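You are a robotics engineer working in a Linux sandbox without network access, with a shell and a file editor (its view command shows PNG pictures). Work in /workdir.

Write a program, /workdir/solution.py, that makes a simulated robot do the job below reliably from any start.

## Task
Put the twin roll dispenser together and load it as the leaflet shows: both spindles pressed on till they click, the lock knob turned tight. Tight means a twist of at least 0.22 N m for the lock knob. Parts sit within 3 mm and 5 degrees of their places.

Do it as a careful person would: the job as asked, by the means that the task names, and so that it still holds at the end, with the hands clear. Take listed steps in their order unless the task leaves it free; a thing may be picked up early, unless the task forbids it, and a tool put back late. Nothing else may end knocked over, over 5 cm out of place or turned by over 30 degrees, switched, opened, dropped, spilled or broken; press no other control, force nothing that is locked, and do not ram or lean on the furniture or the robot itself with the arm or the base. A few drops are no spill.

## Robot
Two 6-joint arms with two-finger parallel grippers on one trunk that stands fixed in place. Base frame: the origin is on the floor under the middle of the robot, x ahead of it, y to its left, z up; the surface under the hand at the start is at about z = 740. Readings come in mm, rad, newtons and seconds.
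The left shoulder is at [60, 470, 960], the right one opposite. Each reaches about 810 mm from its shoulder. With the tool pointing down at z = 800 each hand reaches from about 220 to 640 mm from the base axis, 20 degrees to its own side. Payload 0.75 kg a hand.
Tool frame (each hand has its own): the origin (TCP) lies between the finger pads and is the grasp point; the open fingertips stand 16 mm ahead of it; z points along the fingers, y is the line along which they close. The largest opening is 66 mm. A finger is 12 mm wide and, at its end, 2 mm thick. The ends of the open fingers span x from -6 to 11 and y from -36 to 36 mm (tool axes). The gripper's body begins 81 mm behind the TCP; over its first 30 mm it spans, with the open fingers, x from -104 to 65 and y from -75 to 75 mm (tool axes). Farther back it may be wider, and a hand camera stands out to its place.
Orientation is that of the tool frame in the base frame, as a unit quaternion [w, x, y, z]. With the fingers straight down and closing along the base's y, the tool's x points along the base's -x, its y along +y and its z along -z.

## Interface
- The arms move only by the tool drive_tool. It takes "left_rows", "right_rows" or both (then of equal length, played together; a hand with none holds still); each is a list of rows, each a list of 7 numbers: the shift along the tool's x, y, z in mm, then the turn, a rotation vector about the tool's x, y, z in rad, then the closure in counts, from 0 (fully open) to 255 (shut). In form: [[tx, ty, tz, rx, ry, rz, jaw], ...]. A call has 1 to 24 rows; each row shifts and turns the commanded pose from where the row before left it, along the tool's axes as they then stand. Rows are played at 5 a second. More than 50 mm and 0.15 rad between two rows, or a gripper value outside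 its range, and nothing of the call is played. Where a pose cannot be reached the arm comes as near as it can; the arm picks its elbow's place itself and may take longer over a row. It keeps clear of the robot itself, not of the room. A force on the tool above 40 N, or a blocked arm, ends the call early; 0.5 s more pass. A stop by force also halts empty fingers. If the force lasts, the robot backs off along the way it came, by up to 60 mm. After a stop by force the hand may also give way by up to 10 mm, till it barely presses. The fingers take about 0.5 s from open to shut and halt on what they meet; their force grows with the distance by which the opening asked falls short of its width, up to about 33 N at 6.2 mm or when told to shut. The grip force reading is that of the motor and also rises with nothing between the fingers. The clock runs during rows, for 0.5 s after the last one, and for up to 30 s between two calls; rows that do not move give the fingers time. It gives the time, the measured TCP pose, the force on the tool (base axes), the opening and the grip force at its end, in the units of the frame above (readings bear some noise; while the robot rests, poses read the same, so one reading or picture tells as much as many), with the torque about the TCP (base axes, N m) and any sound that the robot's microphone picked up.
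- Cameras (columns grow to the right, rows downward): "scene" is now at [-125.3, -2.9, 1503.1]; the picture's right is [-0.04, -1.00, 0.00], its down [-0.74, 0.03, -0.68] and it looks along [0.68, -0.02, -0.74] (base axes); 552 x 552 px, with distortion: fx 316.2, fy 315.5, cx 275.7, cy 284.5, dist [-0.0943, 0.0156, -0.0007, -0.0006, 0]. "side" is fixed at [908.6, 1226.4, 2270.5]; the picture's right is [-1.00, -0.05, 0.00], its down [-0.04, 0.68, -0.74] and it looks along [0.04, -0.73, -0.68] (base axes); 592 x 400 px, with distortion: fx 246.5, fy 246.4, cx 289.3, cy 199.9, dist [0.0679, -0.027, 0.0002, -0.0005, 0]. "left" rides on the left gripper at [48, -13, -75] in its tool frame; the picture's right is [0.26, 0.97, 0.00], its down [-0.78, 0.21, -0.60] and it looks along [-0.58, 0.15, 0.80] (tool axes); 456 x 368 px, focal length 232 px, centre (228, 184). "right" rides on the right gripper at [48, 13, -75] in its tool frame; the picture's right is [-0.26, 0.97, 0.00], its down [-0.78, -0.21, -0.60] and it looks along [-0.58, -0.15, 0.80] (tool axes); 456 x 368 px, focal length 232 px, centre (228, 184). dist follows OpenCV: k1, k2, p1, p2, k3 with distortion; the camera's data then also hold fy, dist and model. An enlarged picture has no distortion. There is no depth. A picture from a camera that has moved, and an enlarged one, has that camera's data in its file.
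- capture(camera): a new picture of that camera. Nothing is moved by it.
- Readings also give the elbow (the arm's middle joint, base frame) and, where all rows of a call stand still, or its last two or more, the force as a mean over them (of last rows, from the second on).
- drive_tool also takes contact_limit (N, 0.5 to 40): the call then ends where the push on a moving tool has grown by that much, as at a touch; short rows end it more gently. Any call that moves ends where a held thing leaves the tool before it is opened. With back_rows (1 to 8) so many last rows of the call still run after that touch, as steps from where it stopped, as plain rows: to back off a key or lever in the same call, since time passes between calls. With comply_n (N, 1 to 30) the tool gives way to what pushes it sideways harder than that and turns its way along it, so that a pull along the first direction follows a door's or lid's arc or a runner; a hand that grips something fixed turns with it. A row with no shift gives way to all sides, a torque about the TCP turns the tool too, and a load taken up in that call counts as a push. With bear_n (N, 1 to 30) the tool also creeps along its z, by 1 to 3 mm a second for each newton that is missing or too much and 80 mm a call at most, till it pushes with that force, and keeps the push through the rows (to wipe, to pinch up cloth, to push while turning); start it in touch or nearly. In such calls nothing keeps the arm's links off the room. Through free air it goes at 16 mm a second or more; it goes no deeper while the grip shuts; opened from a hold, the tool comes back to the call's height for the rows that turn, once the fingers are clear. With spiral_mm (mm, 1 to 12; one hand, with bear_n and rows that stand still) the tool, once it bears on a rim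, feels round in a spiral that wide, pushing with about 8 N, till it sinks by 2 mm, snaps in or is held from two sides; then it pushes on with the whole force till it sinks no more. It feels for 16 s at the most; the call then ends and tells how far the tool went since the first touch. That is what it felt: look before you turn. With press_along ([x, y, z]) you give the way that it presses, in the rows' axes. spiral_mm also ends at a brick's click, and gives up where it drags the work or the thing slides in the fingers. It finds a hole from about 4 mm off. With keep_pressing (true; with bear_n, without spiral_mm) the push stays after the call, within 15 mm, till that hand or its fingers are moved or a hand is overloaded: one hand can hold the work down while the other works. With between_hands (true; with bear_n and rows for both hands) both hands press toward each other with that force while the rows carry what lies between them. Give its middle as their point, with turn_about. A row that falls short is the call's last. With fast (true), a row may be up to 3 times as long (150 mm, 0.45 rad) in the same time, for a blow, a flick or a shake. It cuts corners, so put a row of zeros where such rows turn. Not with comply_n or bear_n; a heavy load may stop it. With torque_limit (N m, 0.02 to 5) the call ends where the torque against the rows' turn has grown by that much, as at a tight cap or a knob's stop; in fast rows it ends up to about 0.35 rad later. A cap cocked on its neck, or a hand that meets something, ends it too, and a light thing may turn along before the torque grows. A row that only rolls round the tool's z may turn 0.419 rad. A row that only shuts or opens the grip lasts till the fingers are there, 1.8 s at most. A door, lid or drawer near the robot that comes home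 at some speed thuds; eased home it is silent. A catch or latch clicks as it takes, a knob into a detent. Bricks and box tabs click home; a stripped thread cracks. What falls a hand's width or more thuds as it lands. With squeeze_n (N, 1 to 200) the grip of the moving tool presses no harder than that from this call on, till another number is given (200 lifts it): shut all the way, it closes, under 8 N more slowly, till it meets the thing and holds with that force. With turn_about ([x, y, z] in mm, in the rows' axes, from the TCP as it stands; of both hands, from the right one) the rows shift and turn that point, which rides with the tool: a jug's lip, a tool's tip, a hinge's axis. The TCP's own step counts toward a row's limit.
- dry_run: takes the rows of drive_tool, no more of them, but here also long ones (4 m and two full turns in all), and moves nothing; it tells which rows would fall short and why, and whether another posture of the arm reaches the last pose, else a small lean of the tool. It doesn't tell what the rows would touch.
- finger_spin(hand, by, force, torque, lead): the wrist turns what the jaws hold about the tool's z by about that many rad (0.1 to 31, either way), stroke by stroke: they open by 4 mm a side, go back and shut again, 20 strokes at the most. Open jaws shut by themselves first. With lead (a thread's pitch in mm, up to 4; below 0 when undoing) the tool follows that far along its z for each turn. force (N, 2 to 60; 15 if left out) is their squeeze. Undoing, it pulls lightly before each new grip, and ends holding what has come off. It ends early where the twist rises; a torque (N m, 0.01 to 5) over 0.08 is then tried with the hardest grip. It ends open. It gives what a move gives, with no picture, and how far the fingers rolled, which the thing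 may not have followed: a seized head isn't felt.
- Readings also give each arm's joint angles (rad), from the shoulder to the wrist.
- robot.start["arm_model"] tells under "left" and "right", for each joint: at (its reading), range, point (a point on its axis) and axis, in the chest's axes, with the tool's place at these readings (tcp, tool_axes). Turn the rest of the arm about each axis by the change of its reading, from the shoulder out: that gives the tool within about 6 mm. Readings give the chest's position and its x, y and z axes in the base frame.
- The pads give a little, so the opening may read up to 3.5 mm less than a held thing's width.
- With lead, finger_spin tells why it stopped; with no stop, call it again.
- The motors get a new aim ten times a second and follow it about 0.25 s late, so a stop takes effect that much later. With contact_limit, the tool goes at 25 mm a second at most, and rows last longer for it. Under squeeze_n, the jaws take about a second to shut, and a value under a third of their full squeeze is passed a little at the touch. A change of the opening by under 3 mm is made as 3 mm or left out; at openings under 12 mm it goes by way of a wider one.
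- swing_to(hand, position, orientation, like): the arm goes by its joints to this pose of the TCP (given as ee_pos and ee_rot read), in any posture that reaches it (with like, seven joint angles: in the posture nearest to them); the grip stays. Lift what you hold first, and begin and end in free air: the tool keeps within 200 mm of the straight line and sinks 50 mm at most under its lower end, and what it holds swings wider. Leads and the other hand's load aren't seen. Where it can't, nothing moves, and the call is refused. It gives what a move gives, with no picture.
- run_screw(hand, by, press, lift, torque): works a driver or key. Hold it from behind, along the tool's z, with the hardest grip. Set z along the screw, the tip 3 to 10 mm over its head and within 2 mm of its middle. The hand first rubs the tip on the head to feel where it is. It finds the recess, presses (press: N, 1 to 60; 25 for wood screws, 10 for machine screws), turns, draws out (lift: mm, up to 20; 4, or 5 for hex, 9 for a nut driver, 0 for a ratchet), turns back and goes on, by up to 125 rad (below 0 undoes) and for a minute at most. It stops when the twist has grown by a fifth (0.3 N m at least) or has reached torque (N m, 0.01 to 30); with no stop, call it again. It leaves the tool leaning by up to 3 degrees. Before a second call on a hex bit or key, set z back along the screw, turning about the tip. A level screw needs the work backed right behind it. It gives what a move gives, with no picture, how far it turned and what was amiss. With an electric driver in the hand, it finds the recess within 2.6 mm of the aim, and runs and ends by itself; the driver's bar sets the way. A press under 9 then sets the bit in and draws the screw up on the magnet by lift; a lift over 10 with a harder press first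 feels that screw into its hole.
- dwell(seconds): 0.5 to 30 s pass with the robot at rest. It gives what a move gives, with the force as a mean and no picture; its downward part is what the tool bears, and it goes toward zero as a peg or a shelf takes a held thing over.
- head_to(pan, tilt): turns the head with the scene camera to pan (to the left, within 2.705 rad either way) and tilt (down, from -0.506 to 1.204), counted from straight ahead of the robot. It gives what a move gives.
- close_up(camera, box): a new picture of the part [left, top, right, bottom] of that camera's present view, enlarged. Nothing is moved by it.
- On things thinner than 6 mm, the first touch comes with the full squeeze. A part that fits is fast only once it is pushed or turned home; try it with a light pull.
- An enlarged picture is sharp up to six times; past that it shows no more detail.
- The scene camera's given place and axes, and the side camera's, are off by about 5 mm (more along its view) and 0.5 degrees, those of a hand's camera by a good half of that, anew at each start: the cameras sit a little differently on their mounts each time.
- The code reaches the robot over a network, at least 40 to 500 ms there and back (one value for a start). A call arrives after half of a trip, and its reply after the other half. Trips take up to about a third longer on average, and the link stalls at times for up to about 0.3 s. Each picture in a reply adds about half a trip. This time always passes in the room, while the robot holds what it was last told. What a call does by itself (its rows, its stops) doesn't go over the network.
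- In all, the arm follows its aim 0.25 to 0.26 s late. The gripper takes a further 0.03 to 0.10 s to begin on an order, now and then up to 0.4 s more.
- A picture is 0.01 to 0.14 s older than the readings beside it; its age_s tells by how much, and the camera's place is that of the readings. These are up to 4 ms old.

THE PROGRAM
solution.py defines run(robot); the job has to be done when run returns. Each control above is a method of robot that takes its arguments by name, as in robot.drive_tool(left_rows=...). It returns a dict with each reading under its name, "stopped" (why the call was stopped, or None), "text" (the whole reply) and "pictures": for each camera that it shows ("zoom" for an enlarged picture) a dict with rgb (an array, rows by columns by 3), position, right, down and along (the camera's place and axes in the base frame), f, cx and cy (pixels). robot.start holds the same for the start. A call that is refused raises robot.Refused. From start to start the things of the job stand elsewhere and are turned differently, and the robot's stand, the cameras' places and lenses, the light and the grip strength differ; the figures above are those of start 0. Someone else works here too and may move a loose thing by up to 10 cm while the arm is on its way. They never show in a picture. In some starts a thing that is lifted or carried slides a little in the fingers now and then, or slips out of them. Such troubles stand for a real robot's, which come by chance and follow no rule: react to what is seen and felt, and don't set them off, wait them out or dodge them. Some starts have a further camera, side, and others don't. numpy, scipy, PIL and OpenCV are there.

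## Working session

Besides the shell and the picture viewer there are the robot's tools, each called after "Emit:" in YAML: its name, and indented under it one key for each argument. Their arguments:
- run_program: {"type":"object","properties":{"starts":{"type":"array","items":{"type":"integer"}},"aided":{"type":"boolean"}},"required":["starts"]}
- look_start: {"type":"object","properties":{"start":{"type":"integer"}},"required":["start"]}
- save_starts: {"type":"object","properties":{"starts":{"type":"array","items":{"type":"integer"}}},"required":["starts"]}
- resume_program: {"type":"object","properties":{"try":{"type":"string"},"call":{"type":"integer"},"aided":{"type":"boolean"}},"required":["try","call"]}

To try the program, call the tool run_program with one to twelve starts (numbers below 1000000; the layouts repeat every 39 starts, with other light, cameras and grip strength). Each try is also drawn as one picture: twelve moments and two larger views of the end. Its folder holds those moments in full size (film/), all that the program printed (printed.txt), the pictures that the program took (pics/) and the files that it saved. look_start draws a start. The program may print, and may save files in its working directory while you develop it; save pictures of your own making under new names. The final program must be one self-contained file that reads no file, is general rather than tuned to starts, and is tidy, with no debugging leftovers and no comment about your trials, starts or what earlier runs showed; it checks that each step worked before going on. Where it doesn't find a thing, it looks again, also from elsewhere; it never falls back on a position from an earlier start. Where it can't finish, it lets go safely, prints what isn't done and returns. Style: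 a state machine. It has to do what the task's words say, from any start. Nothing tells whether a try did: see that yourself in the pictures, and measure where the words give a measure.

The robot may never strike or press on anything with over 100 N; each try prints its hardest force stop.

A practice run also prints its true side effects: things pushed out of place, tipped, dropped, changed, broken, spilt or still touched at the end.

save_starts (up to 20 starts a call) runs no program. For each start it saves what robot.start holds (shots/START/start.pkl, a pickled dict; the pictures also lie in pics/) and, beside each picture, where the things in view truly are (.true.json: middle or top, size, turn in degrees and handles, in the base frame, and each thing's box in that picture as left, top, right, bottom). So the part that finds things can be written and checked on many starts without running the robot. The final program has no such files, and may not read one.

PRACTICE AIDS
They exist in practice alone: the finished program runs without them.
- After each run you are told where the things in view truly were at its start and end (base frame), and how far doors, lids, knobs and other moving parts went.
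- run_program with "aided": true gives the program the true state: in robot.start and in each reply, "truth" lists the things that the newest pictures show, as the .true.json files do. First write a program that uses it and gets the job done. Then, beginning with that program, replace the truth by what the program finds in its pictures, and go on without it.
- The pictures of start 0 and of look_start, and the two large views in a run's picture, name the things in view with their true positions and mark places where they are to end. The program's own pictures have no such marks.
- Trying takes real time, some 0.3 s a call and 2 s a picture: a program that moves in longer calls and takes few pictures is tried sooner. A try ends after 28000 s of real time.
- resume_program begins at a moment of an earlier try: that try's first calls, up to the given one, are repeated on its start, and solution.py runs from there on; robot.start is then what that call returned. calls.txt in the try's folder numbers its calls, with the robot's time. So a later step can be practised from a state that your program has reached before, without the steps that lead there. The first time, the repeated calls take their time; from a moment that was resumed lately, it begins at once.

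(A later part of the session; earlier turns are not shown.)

```bash
cd /workdir && cat src/70_job* 
```

```text
# ------------------------------------------------------------------ the job

# Postures for the calibration, for the right arm: x, y, z, then pitch, tilt and roll in degrees.
TOUR = ((340, -470, 960, 0, 0, 0), (330, -250, 1000, -15, 0, 0), (380, -80, 950, 0, 0, -69),
        (420, -130, 960, 22, 0, 75), (520, -300, 950, 15, 0, 143), (520, -440, 960, 0, 0, -143),
        (450, -540, 1000, -10, 0, 75), (400, -350, 950, 0, 22, 29), (420, -220, 950, 0, -22, -29),
        (470, -30, 960, 35, 0, 0))
# Postures from which a hand camera looks behind things.
OUTLOOKS = ((440, -620, 1050, 0, 0, -140), (520, -540, 1050, 30, 0, -140), (480, -380, 1050, 15, 0, -140),
            (580, -260, 1050, 30, 0, -140), (600, -540, 1050, 15, 0, 140))

# The twist reading at which the knob counts as tight: what is asked for, plus the wrist's own friction.
TIGHT = 0.22 + 0.1
LEAD = 1.25 / (2 * np.pi)
# How far above its seat the cover is when its top meets the post.
ON_POST_TIP = 25.0


def tour_posture(x, y, z, pitch, tilt, roll):
    facing = turn(Z, np.arctan2(*(np.array([x, y]) - shoulder("right")[:2])[::-1]))
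    return joints_for("right", shift(x, y, z) @ facing @ turn(X, tilt * DEG) @ pointing(0, pitch * DEG, roll * DEG))


def around(points, margin):
    """Corners of a box around some points."""
    return np.array(list(itertools.product(*zip(points.min(0) - margin, points.max(0) + margin))))


def holds(hand, thing):
    """Whether the shut fingers stand as far apart as the thing is wide."""
    return max(HANDLING[thing.shape].width - 7, 1) < hand.width < HANDLING[thing.shape].width + 7


class Job:
    """The state machine. Each state is a method that does its work and returns the next state.

    calibrate -> survey -> check -> choose -> approach -> grip -> transport -> align -> insert
    (-> press or tighten) -> release -> survey, until all seats are filled. search looks for a
    part that the survey does not show. A Trouble leads to recover, and too many to give_up.
    """

    MOST_SETBACKS = 12
    MOST_PLANS = 60
    MOST_STROKES = 13

    def __init__(self, robot):
        self.rig, self.bench, self.seats = Rig(robot), Bench(), leaflet()
        self.wood_tones, self.move, self.plans, self.setbacks = {}, None, 0, []
        self.searched, self.strokes, self.snug = False, 0, False

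    def run(self, state):
        while state:
            try:
                state = state()
            except (Trouble, ValueError, LookupError, cv2.error) as trouble:
                state = self.after(trouble)

    def after(self, trouble):
        """Count a setback against the present step of the leaflet; gives the state that deals with it."""
        print(f"Setback: {trouble}.")
        self.setbacks.append(len(self.empty))
        if self.move:
            self.move.thing.mishaps += 1
        return self.recover if self.setbacks.count(len(self.empty)) < self.MOST_SETBACKS else self.give_up

    # -------- helpers

    @property
    def plate(self):
        return self.bench.one(PLATE)

    @property
    def empty(self):
        return [seat for seat in self.seats if not seat.part]

    def load_of(self, hand):
        return next((thing for thing in self.bench.things if thing.carrier is hand), None)

    def travel(self, hand, pose):
        """Take a hand over everything to a pose; with a load it stays as low over that pose as is free."""
        load = self.load_of(hand)
        points = hand_points(hand.width)
        near, wide = (self.bench.relief(margin) for margin in (3, 21))
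        if load:
            points = np.vstack([points, carry(inverse(hand.pose), skin(self.bench.with_riders(load), 16))])
            pose = shift(z=wide.depth(pose[None], points)[0] + 40) @ pose
        hand.follow(route(hand, hand.pose, pose, points, near, wide)[0])

    def park(self, hand):
        """Take a hand out of the scene camera's way; with a load it stays over the bench."""
        if self.load_of(hand):
            self.travel(hand, self.rig.calibration.tool(hand.side, hand.q * (0, 1, 1, 1, 1, 1)))
        elif abs(hand.q - PARKED).max() > 0.1:
            self.travel(hand, self.rig.calibration.tool(hand.side, PARKED))
            hand.swing(PARKED)

    def prepare(self, view):
        """Make a fresh view ready for finding things in it."""
        view.arms = [body for hand in self.rig.hands.values() for body in hand.bodies(view.camera)]
        return sort_colours(view, self.wood_tones)

    def look(self, camera, points=None):
        view = self.rig.view(camera, points)
        return [self.prepare(view)] if view else []

    def goal(self, height=0.0):
        """The pose of the moved thing at some height over its goal."""
        return shift(z=height) @ (self.plate.pose if self.move.seat else UPRIGHT) @ self.move.goal

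    def tool_at(self, height):
        return self.goal(height) @ inverse(self.move.thing.local)

    def height(self):
        return self.move.thing.middle[2] - carry(self.goal(), self.move.thing.shape.middle[None])[0, 2]

    def poise(self, height, tolerance=0.9):
        """Hold the thing just above its goal, as exactly as the arm can."""
        self.move.hand.settle(self.tool_at(height), tolerance, self.move.thing.local[:3, 3])

    def sink(self, floor, force=9.0, step=9.0, most=20):
        """Lower the held thing to a height over its goal, or till a force holds it up; gives the height.

        Where it stalls, the arm pushes harder, by most newtons at the most.
        """
        hand, push = self.move.hand, 0
        while (height := self.height()) > floor + 2 and push <= most:
            hand.go(self.tool_at(max(height - step, floor)), 4, push)
            self.confirm_hold()
            if self.height() > height - 1:
                if hand.forces[2] > force:
                    break
                push, step = push + 5, min(step, 5)
        return self.height()

    def feel_way_on(self, mouth, **gently):
        """Lower the held thing past a height at which it may catch; if it does, try a little to each side."""
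        move, goal = self.move, self.move.goal
        for radius, angle in [(0, 0), *itertools.product((1.7, 3.2), np.arange(0, 720, 144) * DEG)]:
            move.goal = shift(radius * np.cos(angle), radius * np.sin(angle)) @ goal
            if radius:
                self.poise(mouth + 5)
            if self.sink(mouth - 7, **gently) < mouth - 4:
                return
        raise Trouble(f"the {move.thing.shape.name} does not find its way on")

    def let_go(self):
        hand = self.move.hand
        hand.load = 0.0
        hand.go(hand.pose, push=0)
        hand.open(HANDLING[self.move.thing.shape].opening)

    def set_down(self, hand, thing):
        """Carry a held thing to a free spot, if there is a way, and lower it there until it rests."""
        with contextlib.suppress(Trouble):
            if move := Strategy(self.rig, self.bench, self.seats).putting_aside(thing):
                hand.follow(Planner(self.rig, self.bench, thing).carrying(move, hand.pose)[0])
        self.move = Move(0, hand, thing, inverse(thing.local), shift(z=TABLE - thing.points[:, 2].min()) @ thing.pose, 0)
        with contextlib.suppress(Trouble):
            self.sink(-2)
        self.release()

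    def confirm_hold(self):
        if not holds(self.move.hand, self.move.thing):
            raise Trouble(f"the {self.move.thing.shape.name} is not in the hand")

    def inspect(self, plate_too=True):
        """Look how the held thing lies in the fingers, and where the plate is."""
        hand, thing = self.move.hand, self.move.thing
        points = around(np.vstack([thing.points, self.plate.points]), 12)
        views = self.look(hand.side, points) + self.look("scene", points)
        if plate_too:
            self.inspect_plate(views)
        before, fits = thing.local, []
        for slide, swing in itertools.product((0, 10), (0, -12, 12, -24, 24)):
            thing.pose = shift(z=-slide) @ hand.pose @ turn(Y, swing * DEG) @ before
            score = judge(thing, views, self.bench.hiding(thing), IN_HAND, frame=hand.pose) or 0
            fits.append((score - 0.18 * bool(swing) - 0.1 * bool(slide), coverage(views[0], thing), thing.local))
            if score > 0.65:
                break
        most = max(entry[1] for entry in fits) + 1
        score, _, thing.local = max(fits, key=lambda entry: entry[0] + 1.5 * entry[1] / most)
        if score < 0.3:
            thing.local = before
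            thing.mishaps += 1
            raise Trouble(f"the {thing.shape.name} does not show in the hand")

    def inspect_plate(self, views):
        """Refit the plate. Under the cover its edges mislead, so there only a clear shift counts."""
        plate, before = self.plate, self.plate.pose
        score = self.bench.track(plate, views)
        if score is not None and score < SURE:
            raise Trouble("the back plate is no longer where it was")
        if self.move.thing.shape is COVER and length(plate.points - carry(before, PLATE.points)).max() < 4:
            plate.pose = before

    def side_views(self, thing, bearings):
        """Look at a thing's long sides with the moving hand's camera, toward about some bearings; the handiest first."""
        hand = self.move.hand
        hand.jaw = 0
        bearings, skews, gaps = np.reshape(np.meshgrid(bearings, (-0.45, 0, 0.45), (40, 100, 160)), (3, -1))
        tools = shift(*thing.pose[:3, 3]) @ turn(Z, bearings + skews) @ shift(-thing.shape.high[1] - gaps, 0, 240) @ pointing(0)
        costs = strain(self.rig.calibration.joints(hand.side, tools)) + abs(skews) + 80 / gaps
        costs[self.bench.relief(21).depth(tools, hand_points(hand.OPENING)) > -30] = np.inf
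        for i in np.argsort(costs)[:min(np.isfinite(costs).sum(), 4)]:
            self.travel(hand, tools[i])
            yield self.look(hand.side, around(thing.points, 20))

    # -------- states

    def calibrate(self):
        """Fit the errors of the cameras and the arms to the grain of the bench."""
        rig, calibration = self.rig, self.rig.calibration
        for hand in rig.hands.values():
            hand.swing(PARKED)
        tiles = [rig.picture("scene", around(np.array([[x, y, TABLE]]), (125, 125, 0)))
                 for x in (370, 660) for y in range(-560, 561, 280)]
        given = picture_pose(tiles[0])
        grain = BenchMap([View("scene", tile, given) for tile in tiles])
        for side, hand in rig.hands.items():
            for x, y, *rest in TOUR if not calibration.knows(side) else ():
                hand.swing(tour_posture(x, y - 25 * (len(self.setbacks) % 3), *rest))
                picture = rig.picture(side)
                view = View(side, picture, picture_pose(picture))
                if matches := grain.locate(view):
                    calibration.add(view, picture_pose(picture), hand.q, matches, given)
            hand.swing(PARKED)
        if not all(map(calibration.knows, SIDES)):
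            raise Trouble("a hand camera does not recognise the bench")
        calibration.solve(given)
        return self.survey

    def survey(self):
        """With the arms out of the way, find where everything stands."""
        bench = self.bench
        for hand in self.rig.hands.values():
            self.park(hand)
        tiles = [self.rig.view("scene", around(np.array([[560, y, TABLE]]), (350, 190, 0)))
                 for y in (-185, 185, -555, 555)]
        view = self.prepare(BenchMap(tiles).view)
        if not bench.top.any():
            bench.outline_top(view)
        bench.update(view)
        return self.check if self.plate else self.search

    def check(self):
        """See that the part that was put on last sits in its place; if not, it is loose again.

        The spindles and the knob are known to be fast by their click and by the twist.
        """
        seat = self.move and self.move.seat
        if not seat or not seat.part or seat.shape in (SPINDLE, KNOB):
            return self.choose
        part = seat.part
        views = self.look("scene", around(np.vstack([part.points, self.plate.points]), 12))
        if seat.shape is not COVER:
            self.bench.track(self.plate, views)
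        if seat.shape is SHUTTER:
            views += next(self.side_views(part, heading(self.plate.pose) + np.pi / 2), [])
        seen = self.bench.find_over(part, views, seat.mouth + 12)
        self.park(self.move.hand)
        if seen and seen.middle[2] < part.middle[2] + 5 and lean(seen.pose) < 6 * DEG:
            return self.choose
        seat.part = None
        self.bench.things.remove(part)
        self.bench.dropped.add(part.shape)
        if seen:
            self.bench.things.append(seen)
        raise Trouble(f"the {seat.shape.name} does not sit in its place")

    def search(self):
        """Look for missing parts from above, with the hand cameras."""
        bench = self.bench
        self.searched = True
        for hand in [hand for hand in self.rig.hands.values() if not self.load_of(hand)]:
            for x, y, *attitude in OUTLOOKS:
                if bench.missing():
                    self.travel(hand, self.rig.calibration.tool(hand.side, tour_posture(x, y, *attitude)))
                    bench.search(self.look(hand.side)[0])
            self.park(hand)
        for shape in (PLATE, self.empty[0].shape):
            if not bench.loose(shape):
                raise Trouble(f"the {shape.name} does not show")
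        return self.choose

    def choose(self):
        """Plan the next move: a part to its seat or to a stopover, or the plate into better reach."""
        if not self.empty:
            print("The dispenser is put together and loaded.")
            return None
        if self.strokes:
            return self.revisit
        self.plans += 1
        if self.plans > self.MOST_PLANS:
            return self.give_up
        shape = self.empty[0].shape
        if not self.bench.loose(shape) or (self.bench.missing() and not self.searched):
            return self.search
        unfinished = self.move if self.move and self.load_of(self.move.hand) else None
        self.move = Strategy(self.rig, self.bench, self.empty).next_move() or unfinished
        if not self.move:
            raise Trouble(f"there is no way to fit the {shape.name}")
        if self.move.thing.carrier:
            return self.transport
        return self.approach if self.move.thing.oriented else self.orient

    def orient(self):
        """Look at the cover's long sides from close by, until it is clear which of them has the window."""
        cover = self.move.thing
        for views in self.side_views(cover, heading(cover.pose) + np.array([90, 270]) * DEG):
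            if self.bench.reorient(cover, views) > 0.05:
                break
        cover.oriented = True
        return self.choose

    def approach(self):
        """Bring the open hand over the thing and see that it is still there, the way round that it was taken to be."""
        move, hand, thing = self.move, self.move.hand, self.move.thing
        self.park(next(other for other in self.rig.hands.values() if other is not hand))
        hand.jaw = hand.counts(HANDLING[thing.shape].opening)
        self.travel(hand, shift(z=PICK_HOVER) @ thing.pose @ move.grip)
        before, points = Thing(thing.shape, thing.pose), around(thing.points, 15)
        views = self.look(hand.side, points) + self.look("scene", points)
        score = self.bench.track(thing, views)
        if lies(thing.pose):
            self.bench.reorient(thing, views)
            if thing.pose[:3, 2] @ before.pose[:3, 2] < 0:
                return self.choose
        if score is not None and score < SURE or length(thing.middle - before.middle) > 10:
            raise Trouble(f"the {thing.shape.name} is no longer where it was")
        return self.grip

    def grip(self):
        """Lower the fingers around the thing, step by step in case they meet something, and shut them."""
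        move, hand, thing = self.move, self.move.hand, self.move.thing
        way, pick = HANDLING[thing.shape], thing.pose @ move.grip
        hand.settle(shift(z=PICK_HOVER - 10) @ pick, 2.0)
        for height in (20, 4):
            hand.go(shift(z=height) @ pick, 8)
            if hand.pose[2, 3] > pick[2, 3] + height + 6:
                raise Trouble(f"the fingers met something over the {thing.shape.name}")
        hand.settle(pick, 1.2)
        self.rig.clicked = False
        hand.open(0, squeeze_n=way.squeeze)
        self.confirm_hold()
        thing.put_on(hand)
        thing.local = shift(y=inverse(move.grip)[1, 3] - thing.local[1, 3]) @ thing.local
        hand.load = self.bench.mass(thing)
        return self.transport

    def transport(self):
        """Carry the thing over everything until it is right above its goal."""
        move, hand = self.move, self.move.hand
        move.grip = inverse(move.thing.local)
        path, _ = Planner(self.rig, self.bench, move.thing).carrying(move, hand.pose)
        if move.seat:
            path = path[:(length(path[:, :2, 3] - path[-1, :2, 3]) < 0.3).argmax() + 1]
        hand.follow(path)
        self.confirm_hold()
        return self.align if move.seat else self.lower

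    def align(self):
        """Set the thing just over its seat by what the cameras show."""
        move, hand, thing = self.move, self.move.hand, self.move.thing
        for _ in range(4):
            planned = self.tool_at(0)
            self.inspect()
            if length(carry(planned, FINGER.points) - carry(self.tool_at(0), FINGER.points)).max() > 12:
                return self.choose
            miss = length(thing.points - carry(self.goal(move.hover), thing.shape.points)).max()
            if self.height() > move.hover + 10:
                hand.go(self.tool_at(self.height()))
            self.poise(move.hover)
            if miss < 3:
                break
        return {SHUTTER: self.slot_in, COVER: self.close, KNOB: self.thread}.get(thing.shape, self.enter)

    def enter(self):
        """Start the thing onto its peg or spindle."""
        self.feel_way_on(self.move.seat.mouth)
        return self.press if self.move.thing.shape is SPINDLE else self.lower

    def lower(self):
        """Lower the thing to where it is let go."""
        self.sink(self.move.rise + 6 if self.move.seat and self.move.rise else -2)
        return self.release

    def close(self):
        """Lower the cover over the rolls, with its front wall well clear of the shutter, and onto the post."""
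        move, hand = self.move, self.move.hand
        for height in range(130, 35, -13):
            aim = self.goal(height) @ shift(y=-5) @ inverse(move.thing.local)
            hand.go(aim, 5)
            if length(hand.pose[:3, 3] - aim[:3, 3]) > 7:
                raise Trouble("the cover met something on its way down")
        self.poise(ON_POST_TIP + 6)
        self.feel_way_on(ON_POST_TIP, step=4.5, most=5)
        return self.drop_in

    def drop_in(self):
        """Lower the cover into the plate's rim; where it lands on the rim, lift it and try it turned a little."""
        move, hand, goal = self.move, self.move.hand, self.move.goal
        for twist in (0, 0.4, -0.4, 0, 0.8, -0.8, 1.3, -1.3, 2, -2):
            move.goal = goal @ turn(Z, twist * DEG)
            self.poise(14)
            if self.sink(-2, step=3.5, most=5) < 1.5:
                return self.release
            hand.go(self.tool_at(16), 4, push=0)
            self.inspect(plate_too=False)
        raise Trouble("the cover does not drop into the plate's rim")

    def slot_in(self):
        """Dip the shutter's corner under the fingers into the slot, slide it to the slot's end and set it upright."""
        move, hand, mouth = self.move, self.move.hand, self.move.seat.mouth
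        grip = inverse(move.thing.local)
        end = np.sign(grip[0, 3])
        corner = shift(end * SHUTTER.high[0])

        def lead(inset, across, height, tilt):
            hand.go(self.goal(height) @ slanted(grip, inset, across, tilt), 2, push=0)
            return (inverse(self.goal() @ corner) @ move.thing.pose @ corner)[:3, 3]

        inset = 7 + 7 * (move.thing.mishaps % 2)
        for offset in (0, 1.7, -1.7, 0, 3, -3):
            lead(inset, offset, mouth + 5, 8)
            hand.settle(self.goal(mouth + 5) @ slanted(grip, inset, offset), 1.0, (move.thing.local @ corner)[:3, 3])
            height, stalls = mouth + 5, 0
            while height > mouth - 5.5 and stalls < 2:
                before, (_, across, height) = height, lead(inset, offset, height - 4.5, 8)
                stalls += height > before - 1
            if stalls < 2 and abs(across) < 5:
                along, across, height = lead(-5, across, mouth - 7, 7)
                if height < mouth - 2:
                    break
        else:
            raise Trouble("the shutter does not find its slot")
        lead(-end * along - 1, across, mouth - 6, -1)
        goal, move.goal = move.goal, move.goal @ shift(along, across)
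        self.sink(-2)
        move.goal = goal
        return self.confirm_slot

    def confirm_slot(self):
        """See that the shutter's lower edge is all the way down in the slot before it is let go."""
        felt = self.height()
        self.inspect()
        corners = np.outer((-1, 1), SHUTTER.high * (1, 0, 0))
        misses = carry(inverse(self.goal()) @ self.move.thing.pose, corners) - corners
        if felt > 5 or (abs(misses) > (7, 3.5, 7)).any():
            raise Trouble("the shutter does not stand in its slot")
        return self.release

    def press(self):
        """Push a spindle down until it clicks."""
        hand = self.move.hand
        for push in range(14, 85, 7):
            if self.rig.clicked or hand.go(self.tool_at(max(0, self.height() - 4)), 4, push)["stopped"]:
                break
        hand.go(self.tool_at(max(0, self.height())), push=0)
        if not self.rig.clicked:
            raise Trouble("the spindle did not click")
        return self.release

    def thread(self):
        """Set the knob on the post with the wrist turned back, and see that a first stroke draws it on."""
        move, hand, knob = self.move, self.move.hand, self.move.thing
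        hand.roll(-hand.ROLL_RANGE - hand.rolled, 0.41)
        move.goal = move.goal @ turn(Z, heading(knob.pose) - heading(self.goal()))
        aim = np.zeros(2)
        for _ in range(4):
            hand.settle(shift(*aim) @ self.tool_at(move.seat.mouth + 3), 0.6, knob.local[:3, 3])
            touch = self.sink(0, 5, 3)
            miss = (knob.pose - self.goal())[:2, 3]
            aim -= 0.5 * miss
            if length(miss) < 1:
                break
        stroke = np.arange(0, 2 * hand.ROLL_RANGE, 0.14)
        hand.follow(self.goal(touch - 1 - LEAD * stroke) @ turn(Z, -stroke) @ inverse(knob.local), push=4)
        if 0.5 < touch - self.height() < 3.5:
            self.strokes = 1
            self.inspect()
            if length((knob.pose - self.goal())[:2, 3]) < 1.8:
                return self.regrip
        self.strokes = 0
        hand.roll(-hand.ROLL_RANGE - 0.2 - hand.rolled, 0.41)
        hand.go(shift(z=12) @ hand.pose, 3, push=0)
        raise Trouble("the lock knob does not catch the thread")

    def screw(self):
        """Turn the knob by one stroke, pushing so that the dispenser does not turn along."""
        hand = self.move.hand
        hand.bear_down(8)
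        self.snug = bool(hand.roll(hand.ROLL_RANGE - hand.rolled, 0.24, torque_limit=0.15)["stopped"])
        return self.regrip

    def tighten(self):
        """Turn the snug knob on in small steps until the twist shows that it is tight."""
        hand, twists, held = self.move.hand, [0], 0
        hand.bear_down(12)
        while len(twists) < 16 and held < TIGHT + 0.08 and self.height() > -4:
            hand.roll(0.08, 0.1)
            twists.append(hand.twist)
            held = max(held, np.mean(twists[-2:]))
        self.snug = held > TIGHT / 2
        return self.release if held > TIGHT else self.regrip

    def regrip(self):
        """Let the knob go, turn the wrist back and take the knob again where the camera shows it."""
        hand, knob = self.move.hand, self.move.thing
        self.let_go()
        knob.put_on(self.plate)
        self.strokes += 1
        if self.strokes > self.MOST_STROKES:
            return self.give_up
        hand.roll(-KNOB.period * int((hand.ROLL_RANGE + 0.1 + hand.rolled) / KNOB.period), 0.41)
        seen = Thing(KNOB, shift(*knob.pose[:3, 3]) @ turn(Z, heading(knob.pose)))
        views = self.look(hand.side, around(knob.points, 10))
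        if (judge(seen, views, [], ON_POST) or 0) > SURE:
            knob.pose = seen.pose
        yaw = heading(hand.pose) + wrap(6 * (heading(knob.pose) - heading(hand.pose))) / 6
        hand.settle(shift(*knob.pose[:3, 3] + (0, 0, 24)) @ turn(Z, yaw) @ turn(X, np.pi), 1.0)
        hand.open(0)
        knob.put_on(hand)
        if not holds(hand, knob) or self.strokes > 6 and not self.snug and self.height() > 5:
            self.strokes = 0
            raise Trouble("the lock knob is not on the thread")
        return self.tighten if self.snug else self.screw

    def revisit(self):
        """Come back to the knob that is on the post but not yet tight."""
        self.travel(self.move.hand, self.goal(35) @ self.move.grip)
        return self.regrip

    def release(self):
        """Open the fingers and note where the thing now is."""
        move, thing = self.move, self.move.thing
        self.let_go()
        thing.put_on(self.plate if move.seat else None)
        thing.pose = self.goal()
        if move.seat:
            move.seat.part = thing
        return self.survey

    def recover(self):
        """Let go of what is not properly held or must not be lifted, and take stock."""
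        if self.move:
            hand, thing, seat = self.move.hand, self.move.thing, self.move.seat
            if thing.carrier is hand and self.strokes:
                thing.put_on(self.plate)
            elif thing.carrier is hand and seat and seat.shape is SPINDLE and self.rig.clicked:
                return self.release
            elif thing.carrier is hand and not holds(hand, thing):
                if seat and seat.shape not in (SPINDLE, KNOB) and length((thing.pose - self.goal())[:2, 3]) < 12:
                    return self.release
                self.bench.drop(thing)
            if not self.load_of(hand):
                self.let_go()
        return self.survey if self.rig.calibration.values.any() else self.calibrate

    def give_up(self):
        """Put down what is held, take the hands away and tell what is left."""
        print("Not done:", ", ".join(seat.shape.name for seat in self.empty) + ".")
        with contextlib.suppress(Trouble):
            self.recover()
        for hand in self.rig.hands.values():
            with contextlib.suppress(Trouble):
                if load := self.load_of(hand):
                    self.set_down(hand, load)
                self.park(hand)
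        return None


def run(robot):
    job = Job(robot)
    job.run(job.calibrate)
```

```bash
cd /workdir && cat src/60_plan* 
```

```text
# ----------------------------------------------------------------- planning

@dataclass
class Handling:
    """How a kind of part is held.

    One of the spots (in the part's frame) is brought to one of the contacts (in the
    tool frame) with the fingers leaning by one of the pitches (degrees). They come
    and go with the opening, and hold the width with the squeeze (N).
    """
    spots: list
    contacts: list
    pitches: range
    width: float
    opening: float
    squeeze: float = 200.0


HANDLING = {
    PLATE: Handling([(0, 0, 131)], [(4, 0, 7)], range(-20, 56, 15), 8, 36),
    SPINDLE: Handling([(0, 0, z) for z in (20, 70, 84)], [(4, 0, 4)], range(-45, 56, 10), 36, 62),
    RING: Handling([(0, 0, 8)], [(4, 0, 9.5)], range(-30, 41, 10), 56, 66),
    ROLL: Handling([(0, 0, 80), (0, 0, 90)], [(4, -36, 5), (4, 36, 5)], range(-30, 31, 15), 30, 46, 8),
    SHUTTER: Handling([(x, 0, 80) for x in (-28, 28)], [(4, 0, 8)], range(-40, 41, 10), 4, 12),
    COVER: Handling([(0, 0, 123)], [(4, 0, 10)], range(-30, 41, 10), 42, 60),
    KNOB: Handling([(0, 0, 15)], [(0, 0, 7)], range(-40, 41, 20), 33, 46),
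}
PICK_HOVER = 50.0
FARTHEST = 690.0
CLEARING = 2.0
PARKED = np.array([-0.78, -0.39, 1.9, 0.0, 1.63, 0.0])


@dataclass(eq=False)
class Seat:
    """A part's place in the plate's frame.

    A hand serves it up to reach from its shoulder. The part starts to go in
    at mouth above it, and may be let go from drop above it.
    """
    shape: Shape
    pose: np.ndarray
    reach: float
    mouth: float
    drop: float = 0.0
    part: Thing = None

    def goals(self):
        """The poses in the plate's frame in which a part fills this seat."""
        period = self.shape.period if self.shape in (SHUTTER, COVER) else 15 * DEG
        return self.pose @ turn(Z, np.arange(0, 2 * np.pi - 0.01, period))


def leaflet():
    """The seats in the order in which they are filled."""
    pegs = (-PEG_X, PEG_X)
    return [*(Seat(SPINDLE, shift(x, 0, FLOOR), 690, 16) for x in pegs),
            *(Seat(RING, shift(x, 0, FLOOR), 670, 104, 30) for x in pegs),
            *(Seat(ROLL, shift(x, 0, FLOOR + 10), 585, 94, 36) for x in pegs),
            Seat(SHUTTER, shift(*SLOT), 570, 13.6),
            Seat(COVER, shift(z=FLOOR), 640, POST_TOP - FLOOR),
            Seat(KNOB, shift(z=FLOOR + 131), 570, 8)]


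@dataclass(eq=False)
class Move:
    """A hand takes a thing by a grip (the tool's pose in the thing's frame) to a goal.

    With a seat the goal is in the plate's frame; without one it is a spot on the bench.
    The hand lets go from rise above the goal.
    """
    cost: float
    hand: Hand
    thing: Thing
    grip: np.ndarray
    goal: np.ndarray
    rise: float
    seat: Seat = None

    @property
    def hover(self):
        return self.seat.mouth + 7 if self.seat else 22.0


@functools.cache
def hand_points(width):
    return skin(gripper_bodies(width), 11)


def distance_from(side, poses):
    return length(poses[..., :2, 3] - shoulder(side)[:2])


def grips_for(thing):
    """Tool poses in a thing's frame by which it can be taken as it stands."""
    way, pose = HANDLING[thing.shape], thing.pose
    if lies(pose):
        skews = np.add.outer((0, 180), (-28, -14, 0, 14, 28)).reshape(-1, 1) * DEG
        facings = turn(Z, np.arctan2(pose[1, 2], pose[0, 2]) + skews) @ turn(X, np.array([-15, 0, 15]) * DEG)
    else:
        axes = make_pose(pose[:3, :3], 0) @ turn(X, np.pi * (lean(pose) > 90 * DEG))
        facings = axes @ turn(Z, np.arange(0, 360, {SHUTTER: 180, KNOB: 60}.get(thing.shape, 15)) * DEG)
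    attitudes = (facings.reshape(-1, 1, 4, 4) @ pointing(0, np.array(way.pitches) * DEG)).reshape(-1, 4, 4)
    tools = np.concatenate([shift(*spot) @ attitudes @ shift(*-np.array(contact))
                            for spot in carry(pose, np.array(way.spots)) for contact in way.contacts])
    tips = carry(tools, np.array([[x, side * (way.opening / 2 + 2), 16] for x in (-2, 10) for side in (-1, 1)]))
    back = np.maximum(thing.points[:, 2].min() + 1.5 - tips[..., 2].min(1), 0) / -tools[:, 2, 2]
    grips = (inverse(pose) @ tools @ shift(z=-back))[way.contacts[0][2] + back < 13.5]
    if thing.shape is ROLL:
        # Upright fingers go deep into the core; leaning ones would meet its rim there.
        grips = grips[(lean(grips) > 174 * DEG) == (grips[:, 2, 3] < 88)]
    if thing.shape is SPINDLE:
        points = carry(grips, hand_points(way.opening))
        beside = (points[..., 2] > -3) & (points[..., 2] < SPINDLE.high[2] + 3)
        grips = grips[~(beside & (length(points[..., :2]) < SPINDLE.high[0] + 2.5)).any(1)]
    return grips


def grip_costs(shape, grips, seated):
    """What speaks against some grips, for a part that goes to its seat or that is only put down."""
    if shape is SPINDLE:
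        skew, off_middle = abs(grips[:, 2, 1]), abs(grips[:, 2, 3] - 70)
        return np.where(seated & ((skew > 0.12) | (off_middle > 25)), np.inf, 6 * skew + off_middle / 30)
    if shape in (ROLL, KNOB):
        return np.where(lean(grips) > 174 * DEG, 0, np.inf if seated else 1)
    return 0.5 * grips[:, 0, 1] ** 2 * (shape is COVER)


def slanted(grips, inset=7.0, across=0.0, tilt=8.0):
    """Grips on the shutter once it is slanted about its lower corner under the fingers and set off from the slot's end."""
    end = np.sign(grips[..., 0, 3])
    corner = shift(end * SHUTTER.high[0])
    return corner @ shift(-end * inset, across) @ turn(Y, end * tilt * DEG) @ inverse(corner) @ grips


def platform_depth(hand, tools, points):
    """How deep the robot takes its gripper to be in its platform; it goes by its own readings."""
    return KEEP_OUT.depth(tool_pose(hand.side, hand.rig.calibration.joints(hand.side, tools)), points)


def levelled(poses, share):
    """Tool poses turned about the wrist, so that on its way from the first to the last the load tilts no more than it must."""
    upward = unit(np.outer(1 - share, poses[0, 2, :3]) + np.outer(share, poses[-1, 2, :3]))
    upward = np.einsum("nij,nj->ni", poses[:, :3, :3], upward)
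    righting = unit(np.cross(upward, (0, 0, 1))) * np.arccos(upward[:, 2:].clip(-1, 1))
    wrists = poses @ shift(z=-HAND)
    wrists[:, :3, :3] = Rotation.from_rotvec(righting).as_matrix() @ wrists[:, :3, :3]
    return wrists @ shift(z=HAND)


def arch_over(hand, poses, points, near, wide):
    """Raise a crossing until some points clear the near relief and, as far as the arm reaches, are well above the wide one.

    Gives the way up, across and down, the clearance that it lacks, and whether it is sound.
    """
    steps = np.arange(len(poses))
    slope = 10 * np.maximum(abs(steps - steps[:, None]) - 1, 0)
    ends = poses[[0, -1]]
    stretches = length(hand.wrists(shift(z=near.depth(ends, points).clip(0) + 12) @ ends)).clip(575, 601)
    stretches = np.interp(steps / steps[-1], (0, 0.4, 0.6, 1), (stretches[0], 575, 575, stretches[1]))

    def arch(need):
        lift = (need.clip(0, 300) - slope).max(1)
        return np.minimum(np.maximum.accumulate(lift), np.maximum.accumulate(lift[::-1])[::-1])

    def raised(heights, at=steps):
        """Joint angles and poses that the arm takes to raise some poses, and how far it strays from the vertical."""
        aims = shift(z=heights) @ poses[at]
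        q = hand.joints(aims, stretches[at])
        tools = hand.rig.calibration.tool(hand.side, q)
        return q, tools, length(tools[..., :3, 3] - aims[..., :3, 3]) + 300 * length(tools[..., :3, 2] - aims[..., :3, 2])

    ladder = np.arange(0, 240, 8.0)
    ceiling = np.r_[0, ladder][(raised(ladder[:, None])[2] < 60).cumprod(0).sum(0)]
    lift = least = wanted = np.zeros(len(poses))
    for again in range(3):
        _, tools, stray = raised(lift)
        if stray.max() > 1 or not again:
            touching = np.maximum(near.depth(tools, points) + 1.3 * near.margin,
                                  platform_depth(hand, tools, hand_points(hand.OPENING)) + 8)
            least, wanted = np.maximum([least, wanted], [arch(lift + touching), arch(lift + wide.depth(tools, points) + 32)])
            lift = np.maximum(least, np.minimum(wanted, (ceiling + slope).min(1)))
    up, down = (np.r_[np.linspace(0, height, int(height / 16) + 2), height] for height in lift[[0, -1]])
    q, path, stray = raised(np.r_[up, lift[::3], down[::-1]], np.r_[[0] * len(up), steps[::3], [-1] * len(down)])
    sound = (within_limits(q, 0.08).all() and abs(np.diff(q, axis=0)).max() < 0.45 and stray.max() < 80
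             and (near.depth(path[stray > 5], points) < 0).all())
    return path, np.maximum(wanted - lift, 0).mean() + stray.mean() / 8, sound


def route(hand, start, end, points, near, wide):
    """Tool poses from start to end that take some points over a relief, and whether that way is sound."""
    first, last = hand.joints(np.array([start, end]))
    rows = int((abs(last - first) / (0.045, 0.08, 0.08, 0.1, 0.1, 0.1)).max()) + 4
    share = (1 - np.cos(np.linspace(0, np.pi, 3 * rows + 1))) / 2
    ways = []
    for level, tuck in itertools.product((True, False), (0, 0.3, 0.6)):
        bulge = np.outer(np.sin(np.pi * share), (0, -tuck, tuck, 0, 0, 0))
        poses = hand.rig.calibration.tool(hand.side, first + np.outer(share, last - first) + bulge)
        path, lack, sound = arch_over(hand, levelled(poses, share) if level else poses, points, near, wide)
        ways.append((not sound, not level if sound else level, lack + 5 * tuck, path))
        if sound and lack < 1.5 or tuck == 0.6 and not min(way[0] for way in ways):
            break
    flawed, *_, path = min(ways, key=lambda way: way[:3])
    return path, not flawed


class Planner:
    """Finds moves for one thing among all the others."""

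    def __init__(self, rig, bench, thing):
        self.rig, self.bench, self.thing = rig, bench, thing
        self.tight, self.near, self.wide = (bench.relief(margin, thing) for margin in (3, 9, 21))
        self.points = hand_points(HANDLING[thing.shape].opening)
        if thing.carrier:
            self.grips, self.picking = inverse(thing.local)[None], {thing.carrier: np.zeros(1)}
        else:
            grips = grips_for(thing)
            variety = min(thing.mishaps, 3) * np.random.default_rng(thing.mishaps).random(len(grips))
            picking = {hand: self.effort(hand, thing.pose @ grips, variety, PICK_HOVER)[0] for hand in rig.hands.values()}
            usable = np.isfinite(list(picking.values())).any(0)
            self.grips = grips[usable]
            self.picking = {hand: cost[usable] for hand, cost in picking.items() if np.isfinite(cost).any()}

    def strain(self, hand, tools, hover):
        """How awkward tool poses are; the heavier the thing, the more bent the elbow has to be."""
        q, above = (self.rig.calibration.joints(hand.side, shift(z=height) @ tools) for height in (0, hover))
        cost = strain(q) + strain(above) + 0.6 * (np.pi - lean(tools)) ** 2
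        bend = q[..., 2] - 0.2 - 1.15 * self.bench.mass(self.thing)
        return np.where(bend > 0, cost + 40 * np.maximum(0.25 - bend, 0) ** 2, np.inf)

    def effort(self, hand, tools, cost, hover, drop=0.0):
        """Some costs plus what it takes to reach tool poses, and how far above each the hand has to stop."""
        cost = cost + np.zeros(tools.shape[:-2])
        cost[np.isfinite(cost)] += self.strain(hand, tools[np.isfinite(cost)], hover)
        tried = np.isfinite(cost) & (cost <= np.sort(cost, axis=None)[:1200][-1])
        rise, crowded = np.full(cost.shape, np.inf), np.zeros(cost.shape)
        rise[tried] = np.maximum(self.tight.depth(tools[tried], self.points) + 1, 0)
        clear = rise <= drop
        clear[clear] = platform_depth(hand, tools[clear], self.points) < 0
        crowded[clear] = self.near.depth(tools[clear], self.points) > rise[clear]
        return np.where(clear, cost + rise / 25 + crowded, np.inf), rise

    def moves(self, goals, goal_costs, seat=None):
        """The best few moves of each hand to one of the goals."""
        frame = self.bench.one(PLATE).pose if seat else UPRIGHT
        hover, drop = (seat.mouth + 10, seat.drop) if seat else (PICK_HOVER, 8 * bool(self.thing.carrier))
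        for hand, picking in self.picking.items() if len(goals) else ():
            cost = goal_costs[:, None] + picking + grip_costs(self.thing.shape, self.grips, bool(seat))
            if self.thing.shape is ROLL:
                # A roll swings round to leaning fingers, so its goal has to be in reach of upright ones too.
                cost[np.ix_(distance_from(hand.side, frame @ goals) > 560, lean(self.grips) < 174 * DEG)] = np.inf
            if self.thing.shape is SHUTTER and seat:
                cost += self.strain(hand, frame @ goals[:, None] @ slanted(self.grips), hover)
            cost, rise = self.effort(hand, frame @ goals[:, None] @ self.grips, cost, hover, drop)
            for i in np.argsort(cost.min(1))[:12]:
                for j in np.argsort(cost[i])[:2]:
                    if np.isfinite(cost[i, j]):
                        yield Move(cost[i, j], hand, self.thing, self.grips[j], goals[i], rise[i, j], seat)

    def to_seats(self, seats):
        return [move for seat in seats for move in self.moves(seat.goals(), np.zeros(len(seat.goals())), seat)]

    def free_spots(self, yaws, room, gone=(), way=0):
        """Poses in which the thing would rest on bare wood with some room around it, once some parts are gone."""
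        rest = self.thing.shape.rests[way]
        x, y = np.mgrid[240:640:15, -660:661:15].reshape(2, -1, 1)
        spots = (shift(x, y, TABLE) @ turn(Z, yaws)).reshape(-1, 4, 4)
        free = cv2.erode(np.uint8(self.bench.bare), disc(6 / CELL)) > 0
        free &= self.bench.relief(room, self.thing, *gone).heights <= TABLE
        rim = cv2.convexHull(np.float32(carry(rest, self.thing.shape.points)[:, :2]))[:, 0]
        rim = along_loop(np.pad(rim, ((0, 0), (0, 1))), 20)[0]
        for scale in (0, 0.33, 0.67, 1):
            centred = rim.mean(0) + scale * (rim - rim.mean(0))
            spots = spots[Relief.lookup(free, carry(spots, centred)).all(1)]
        return spots @ rest

    def crowding(self, spots, room, gone=()):
        return self.bench.relief(room, self.thing, *gone).depth(spots, self.thing.shape.points[::3]) > 5

    def to_stopover(self, seats, station):
        """Moves that put the thing down where a hand can take it on to a seat of the plate at a station."""
        shape = self.thing.shape
        if shape is SHUTTER or not self.picking:
            return []
        grips = grips_for(Thing(shape, shift(z=TABLE) @ shape.rests[0]))
        goals = station @ np.concatenate([seat.goals() for seat in seats])
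        fitting = {hand: self.effort(hand, goals[:, None] @ grips, grip_costs(shape, grips, True),
                                     seats[0].mouth + 10, seats[0].drop)[0].min(0) for hand in self.rig.hands.values()}
        fitting = {hand: cost for hand, cost in fitting.items() if np.isfinite(cost).any()}
        spots = self.free_spots(np.arange(0, 360, 30) * DEG, 15)
        for hands in (self.picking, fitting):
            spots = spots[sum((distance_from(hand.side, spots) < FARTHEST for hand in hands), np.zeros(len(spots))) > 0]
        spots = spots[~in_the_way(shape, spots, station, 12)]
        spots = np.random.default_rng(0).permutation(spots)[:400]
        onward = np.full(len(spots), np.inf)
        for hand, cost in fitting.items():
            tools = spots[:, None] @ grips[np.isfinite(cost)]
            onward = np.minimum(onward, (cost[np.isfinite(cost)] + self.strain(hand, tools, PICK_HOVER)).min(1))
        onward += self.crowding(spots, 36) + in_the_way(shape, spots, station, 60)
        return list(self.moves(spots, onward + 3))

    def aside(self, parts, way=0):
        """Moves that put the thing down well away from some parts; a held shutter goes back into its block."""
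        if self.thing.shape is SHUTTER:
            slots = self.bench.one(BLOCK).pose @ turn(Z, np.array([0, np.pi])) @ SHUTTER.rests[0]
            return list(self.moves(slots, np.zeros(2))) if self.thing.carrier else []
        spots = np.random.default_rng(0).permutation(self.free_spots(np.arange(0, 360, 30) * DEG, 21, way=way))[:400]
        nearest = np.min([length(spots[:, :3, 3] - thing.middle) for thing in (*parts, self.bench.one(PLATE))], 0)
        return list(self.moves(spots, np.maximum(400 - nearest, 0) / 50 + self.crowding(spots, 45)))

    def to_station(self, seats, limit, movable):
        """Moves that bring the plate to where its remoteness and the clearing of that spot cost less than a limit."""
        plate = self.thing
        spots = self.free_spots(heading(plate.pose) + np.arange(-180, 180, 10) * DEG, 15, movable)
        costs = remoteness(self.bench, seats, spots)
        spots, costs = spots[costs < limit], costs[costs < limit]
        costs += sum(CLEARING * in_the_way(part.shape, part.pose, spots) for part in movable)
        spots, costs = spots[costs < limit], costs[costs < limit]
        costs += abs(wrap(heading(spots) - heading(plate.pose))) + length(spots[:, :3, 3] - plate.pose[:3, 3]) / 400
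        costs += 1.5 * self.crowding(spots, 30, movable) + 1.0 * self.crowding(spots, 60, movable)
        best = np.argsort(costs)
        best = np.r_[best[:150], best[150::len(best) // 300 + 1]]
        return list(self.moves(spots[best], costs[best]))

    def carrying(self, move, start):
        """The route by which a move carries its thing from a tool pose to above its goal."""
        frame = self.bench.one(PLATE).pose if move.seat else UPRIGHT
        points = carry(inverse(self.thing.pose @ move.grip), skin(self.bench.with_riders(self.thing), 16))
        return route(move.hand, start, shift(z=move.hover) @ frame @ move.goal @ move.grip,
                     np.vstack([self.points, points]), self.near, self.wide)

    def works(self, move):
        """Whether the hand gets to the thing, and with it to the goal."""
        pick = self.thing.pose @ move.grip
        parked = self.rig.calibration.tool(move.hand.side, PARKED)
        return self.carrying(move, pick)[1] and (self.thing.carrier or route(
            move.hand, parked, shift(z=PICK_HOVER) @ pick, self.points, self.near, self.wide)[1])


def in_the_way(shape, poses, stations, room=0.0):
    """Whether a part would be under the plate at a station, or too near it to be picked up later."""
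    points = carry(inverse(stations) @ poses, shape.points[::len(shape.points) // 24 + 1])
    gap = (abs(points[..., :2]) - PLATE.high[:2]).max(-1).min(-1)
    return gap < room + (70 if shape is KNOB else 18)


def remoteness(bench, seats, plate_poses):
    """How hard it would be to fill some seats with the plate at these poses.

    The plate can be moved again before the closing, so until then the closing counts no more
    than such a move; with both rolls on, that move is about as much as an arm can lift.
    """
    loading = closing = 0
    for seat in seats:
        costs = []
        distances = np.array([[distance_from(side, part.pose) for part in bench.loose(seat.shape)] or [0] for side in SIDES])
        for side, far in zip(SIDES, (distances > np.maximum(FARTHEST, distances.min(0))).mean(1)):
            beyond = distance_from(side, plate_poses @ seat.pose) - seat.reach
            costs.append((np.maximum(beyond + 60, 0) / 45) ** 2 + 20 * (beyond > 0)
                         + far * {SHUTTER: 100, ROLL: 40, KNOB: 20, COVER: 10}.get(seat.shape, 4))
        if seat.shape in (SHUTTER, COVER, KNOB):
            closing = closing + np.minimum(*costs)
        else:
            loading = loading + np.minimum(*costs)
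    rolls = sum(seat.shape is ROLL for seat in seats)
    return loading + np.minimum(closing, (np.inf, 25, 12)[rolls] + closing / 40)


@contextlib.contextmanager
def supposing(thing, local, carrier=None):
    """Plan as if a thing stood somewhere else."""
    before, thing.carrier, thing.local = (thing.carrier, thing.local), carrier, local
    yield
    thing.carrier, thing.local = before


def first_that_works(options, sequel=None, tries=8):
    """The cheapest of some (move, planner) pairs that works and after which the sequel finds a way on."""
    for move, planner in sorted(options, key=lambda option: option[0].cost):
        if not planner.works(move):
            continue
        if move.seat or not sequel:
            return move
        with supposing(move.thing, move.goal):
            goes_on = sequel(move.thing)
        tries -= 1
        if goes_on or not tries:
            return move if goes_on else None
    return None


class Strategy:
    """Chooses the next move toward filling the empty seats in their order.

    The plate is brought to a station that both hands reach well; small parts that lie there
    are put aside first. Then each part goes to its seat, by a stopover if it needs another grip.
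    """

    def __init__(self, rig, bench, empty):
        self.rig, self.bench, self.empty = rig, bench, empty
        self.plate, self.shape = bench.one(PLATE), empty[0].shape

    def seats(self, shape):
        return [seat for seat in self.empty if seat.shape is shape]

    def next_move(self):
        held = next((thing for thing in self.bench.things if isinstance(thing.carrier, Hand)), None)
        if held:
            return self.going_on(held)
        for stray in filter(self.bench.astray, self.bench.things):
            if move := self.going_on(stray):
                return move
        parts = self.bench.loose(self.shape)
        if self.shape is KNOB:
            return self.fitting(parts) or self.making_room(parts)
        movable = [part for shape in (SPINDLE, RING, ROLL, KNOB) for part in self.bench.loose(shape)]
        hurdle = np.interp(self.bench.mass(self.plate), (0.27, 0.6, 0.7), (3, 8, 18))
        move = self.shifting_plate(remoteness(self.bench, self.empty, self.plate.pose) - hurdle, movable)
        if self.shape is COVER and not move and not self.knob_follows():
            move = (self.clearing(self.bench.one(KNOB), self.plate.pose, lambda _: self.knob_follows())
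                    or self.shifting_plate(np.inf, movable, lambda _: self.fitting(parts) and self.knob_follows()))
        return (move or self.fitting(parts) or self.making_room(parts)
                or self.shifting_plate(np.inf, movable, lambda _: self.fitting(parts)))

    def going_on(self, part):
        """The best move for a part in the hand or astray; after repeated mishaps it is put down for a new grip."""
        if part is self.plate:
            return self.shifting_plate(np.inf, []) or self.putting_aside(part)
        move = part.shape is self.shape and self.fitting([part])
        if part.shape is SHUTTER or move and not (part.carrier and part.mishaps > 1):
            return move
        return self.clearing(part, self.plate.pose) or self.putting_aside(part) or move

    def putting_aside(self, part):
        """A move that puts a part down anywhere, in any way that it can rest."""
        planner = Planner(self.rig, self.bench, part)
        moves = (first_that_works([(move, planner) for move in planner.aside([], way)]) for way in range(len(part.shape.rests)))
        return next(filter(None, moves), None)

    def knob_follows(self):
        """Whether the knob can still be fitted once the cover is on and the plate cannot be moved any more."""
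        with supposing(self.bench.one(COVER), self.empty[0].pose, self.plate):
            return not self.bench.one(KNOB) or Strategy(self.rig, self.bench, self.empty[1:]).next_move()

    def fitting(self, parts, stopovers=True):
        """The best move for one of some parts toward its seat."""
        seats, planners = self.seats(self.shape), [Planner(self.rig, self.bench, part) for part in parts]
        options = [(move, planner) for planner in planners for move in planner.to_seats(seats)]
        move = first_that_works(options)
        if stopovers and (not move or move.cost > 4.5):
            options += [(move, planner) for planner in planners for move in planner.to_stopover(seats, self.plate.pose)]
            move = first_that_works(options, lambda part: self.fitting([part], False))
        return move

    def clearing(self, part, station, sequel=None):
        """A move that takes a part out of the way of the plate at a station."""
        planner = Planner(self.rig, self.bench, part)
        moves = planner.to_stopover(self.seats(part.shape), station)
        return first_that_works([(move, planner) for move in moves], sequel, 3)

    def making_room(self, parts):
        """A move of a neighbour after which one of some parts can be fitted."""
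        others = [thing for thing in self.bench.things
                  if thing.shape is not self.shape and self.seats(thing.shape) and not thing.carrier]
        for thing in sorted(others, key=lambda thing: min(length(thing.middle - part.middle) for part in parts))[:3]:
            planner = Planner(self.rig, self.bench, thing)
            options = [(move, planner) for move in planner.aside(parts)]
            if move := first_that_works(options, lambda _: self.fitting(parts), 2):
                return move
        return None

    def shifting_plate(self, limit, movable, sequel=None):
        """A move of the plate to a station that costs less than a limit, or of a part that lies there."""
        planner = Planner(self.rig, self.bench, self.plate)
        moves = planner.to_station(self.empty, limit, movable) if limit > 0 else []
        for move in sorted(moves, key=lambda move: move.cost)[:24:2]:
            blockers = [part for part in movable if in_the_way(part.shape, part.pose, move.goal)]
            if not first_that_works([(move, planner)], None if blockers else sequel):
                continue
            if not blockers:
                return move
            if all(clearings := [self.clearing(part, move.goal) for part in blockers]):
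                return min(clearings, key=lambda clearing: clearing.cost)
        return None
```

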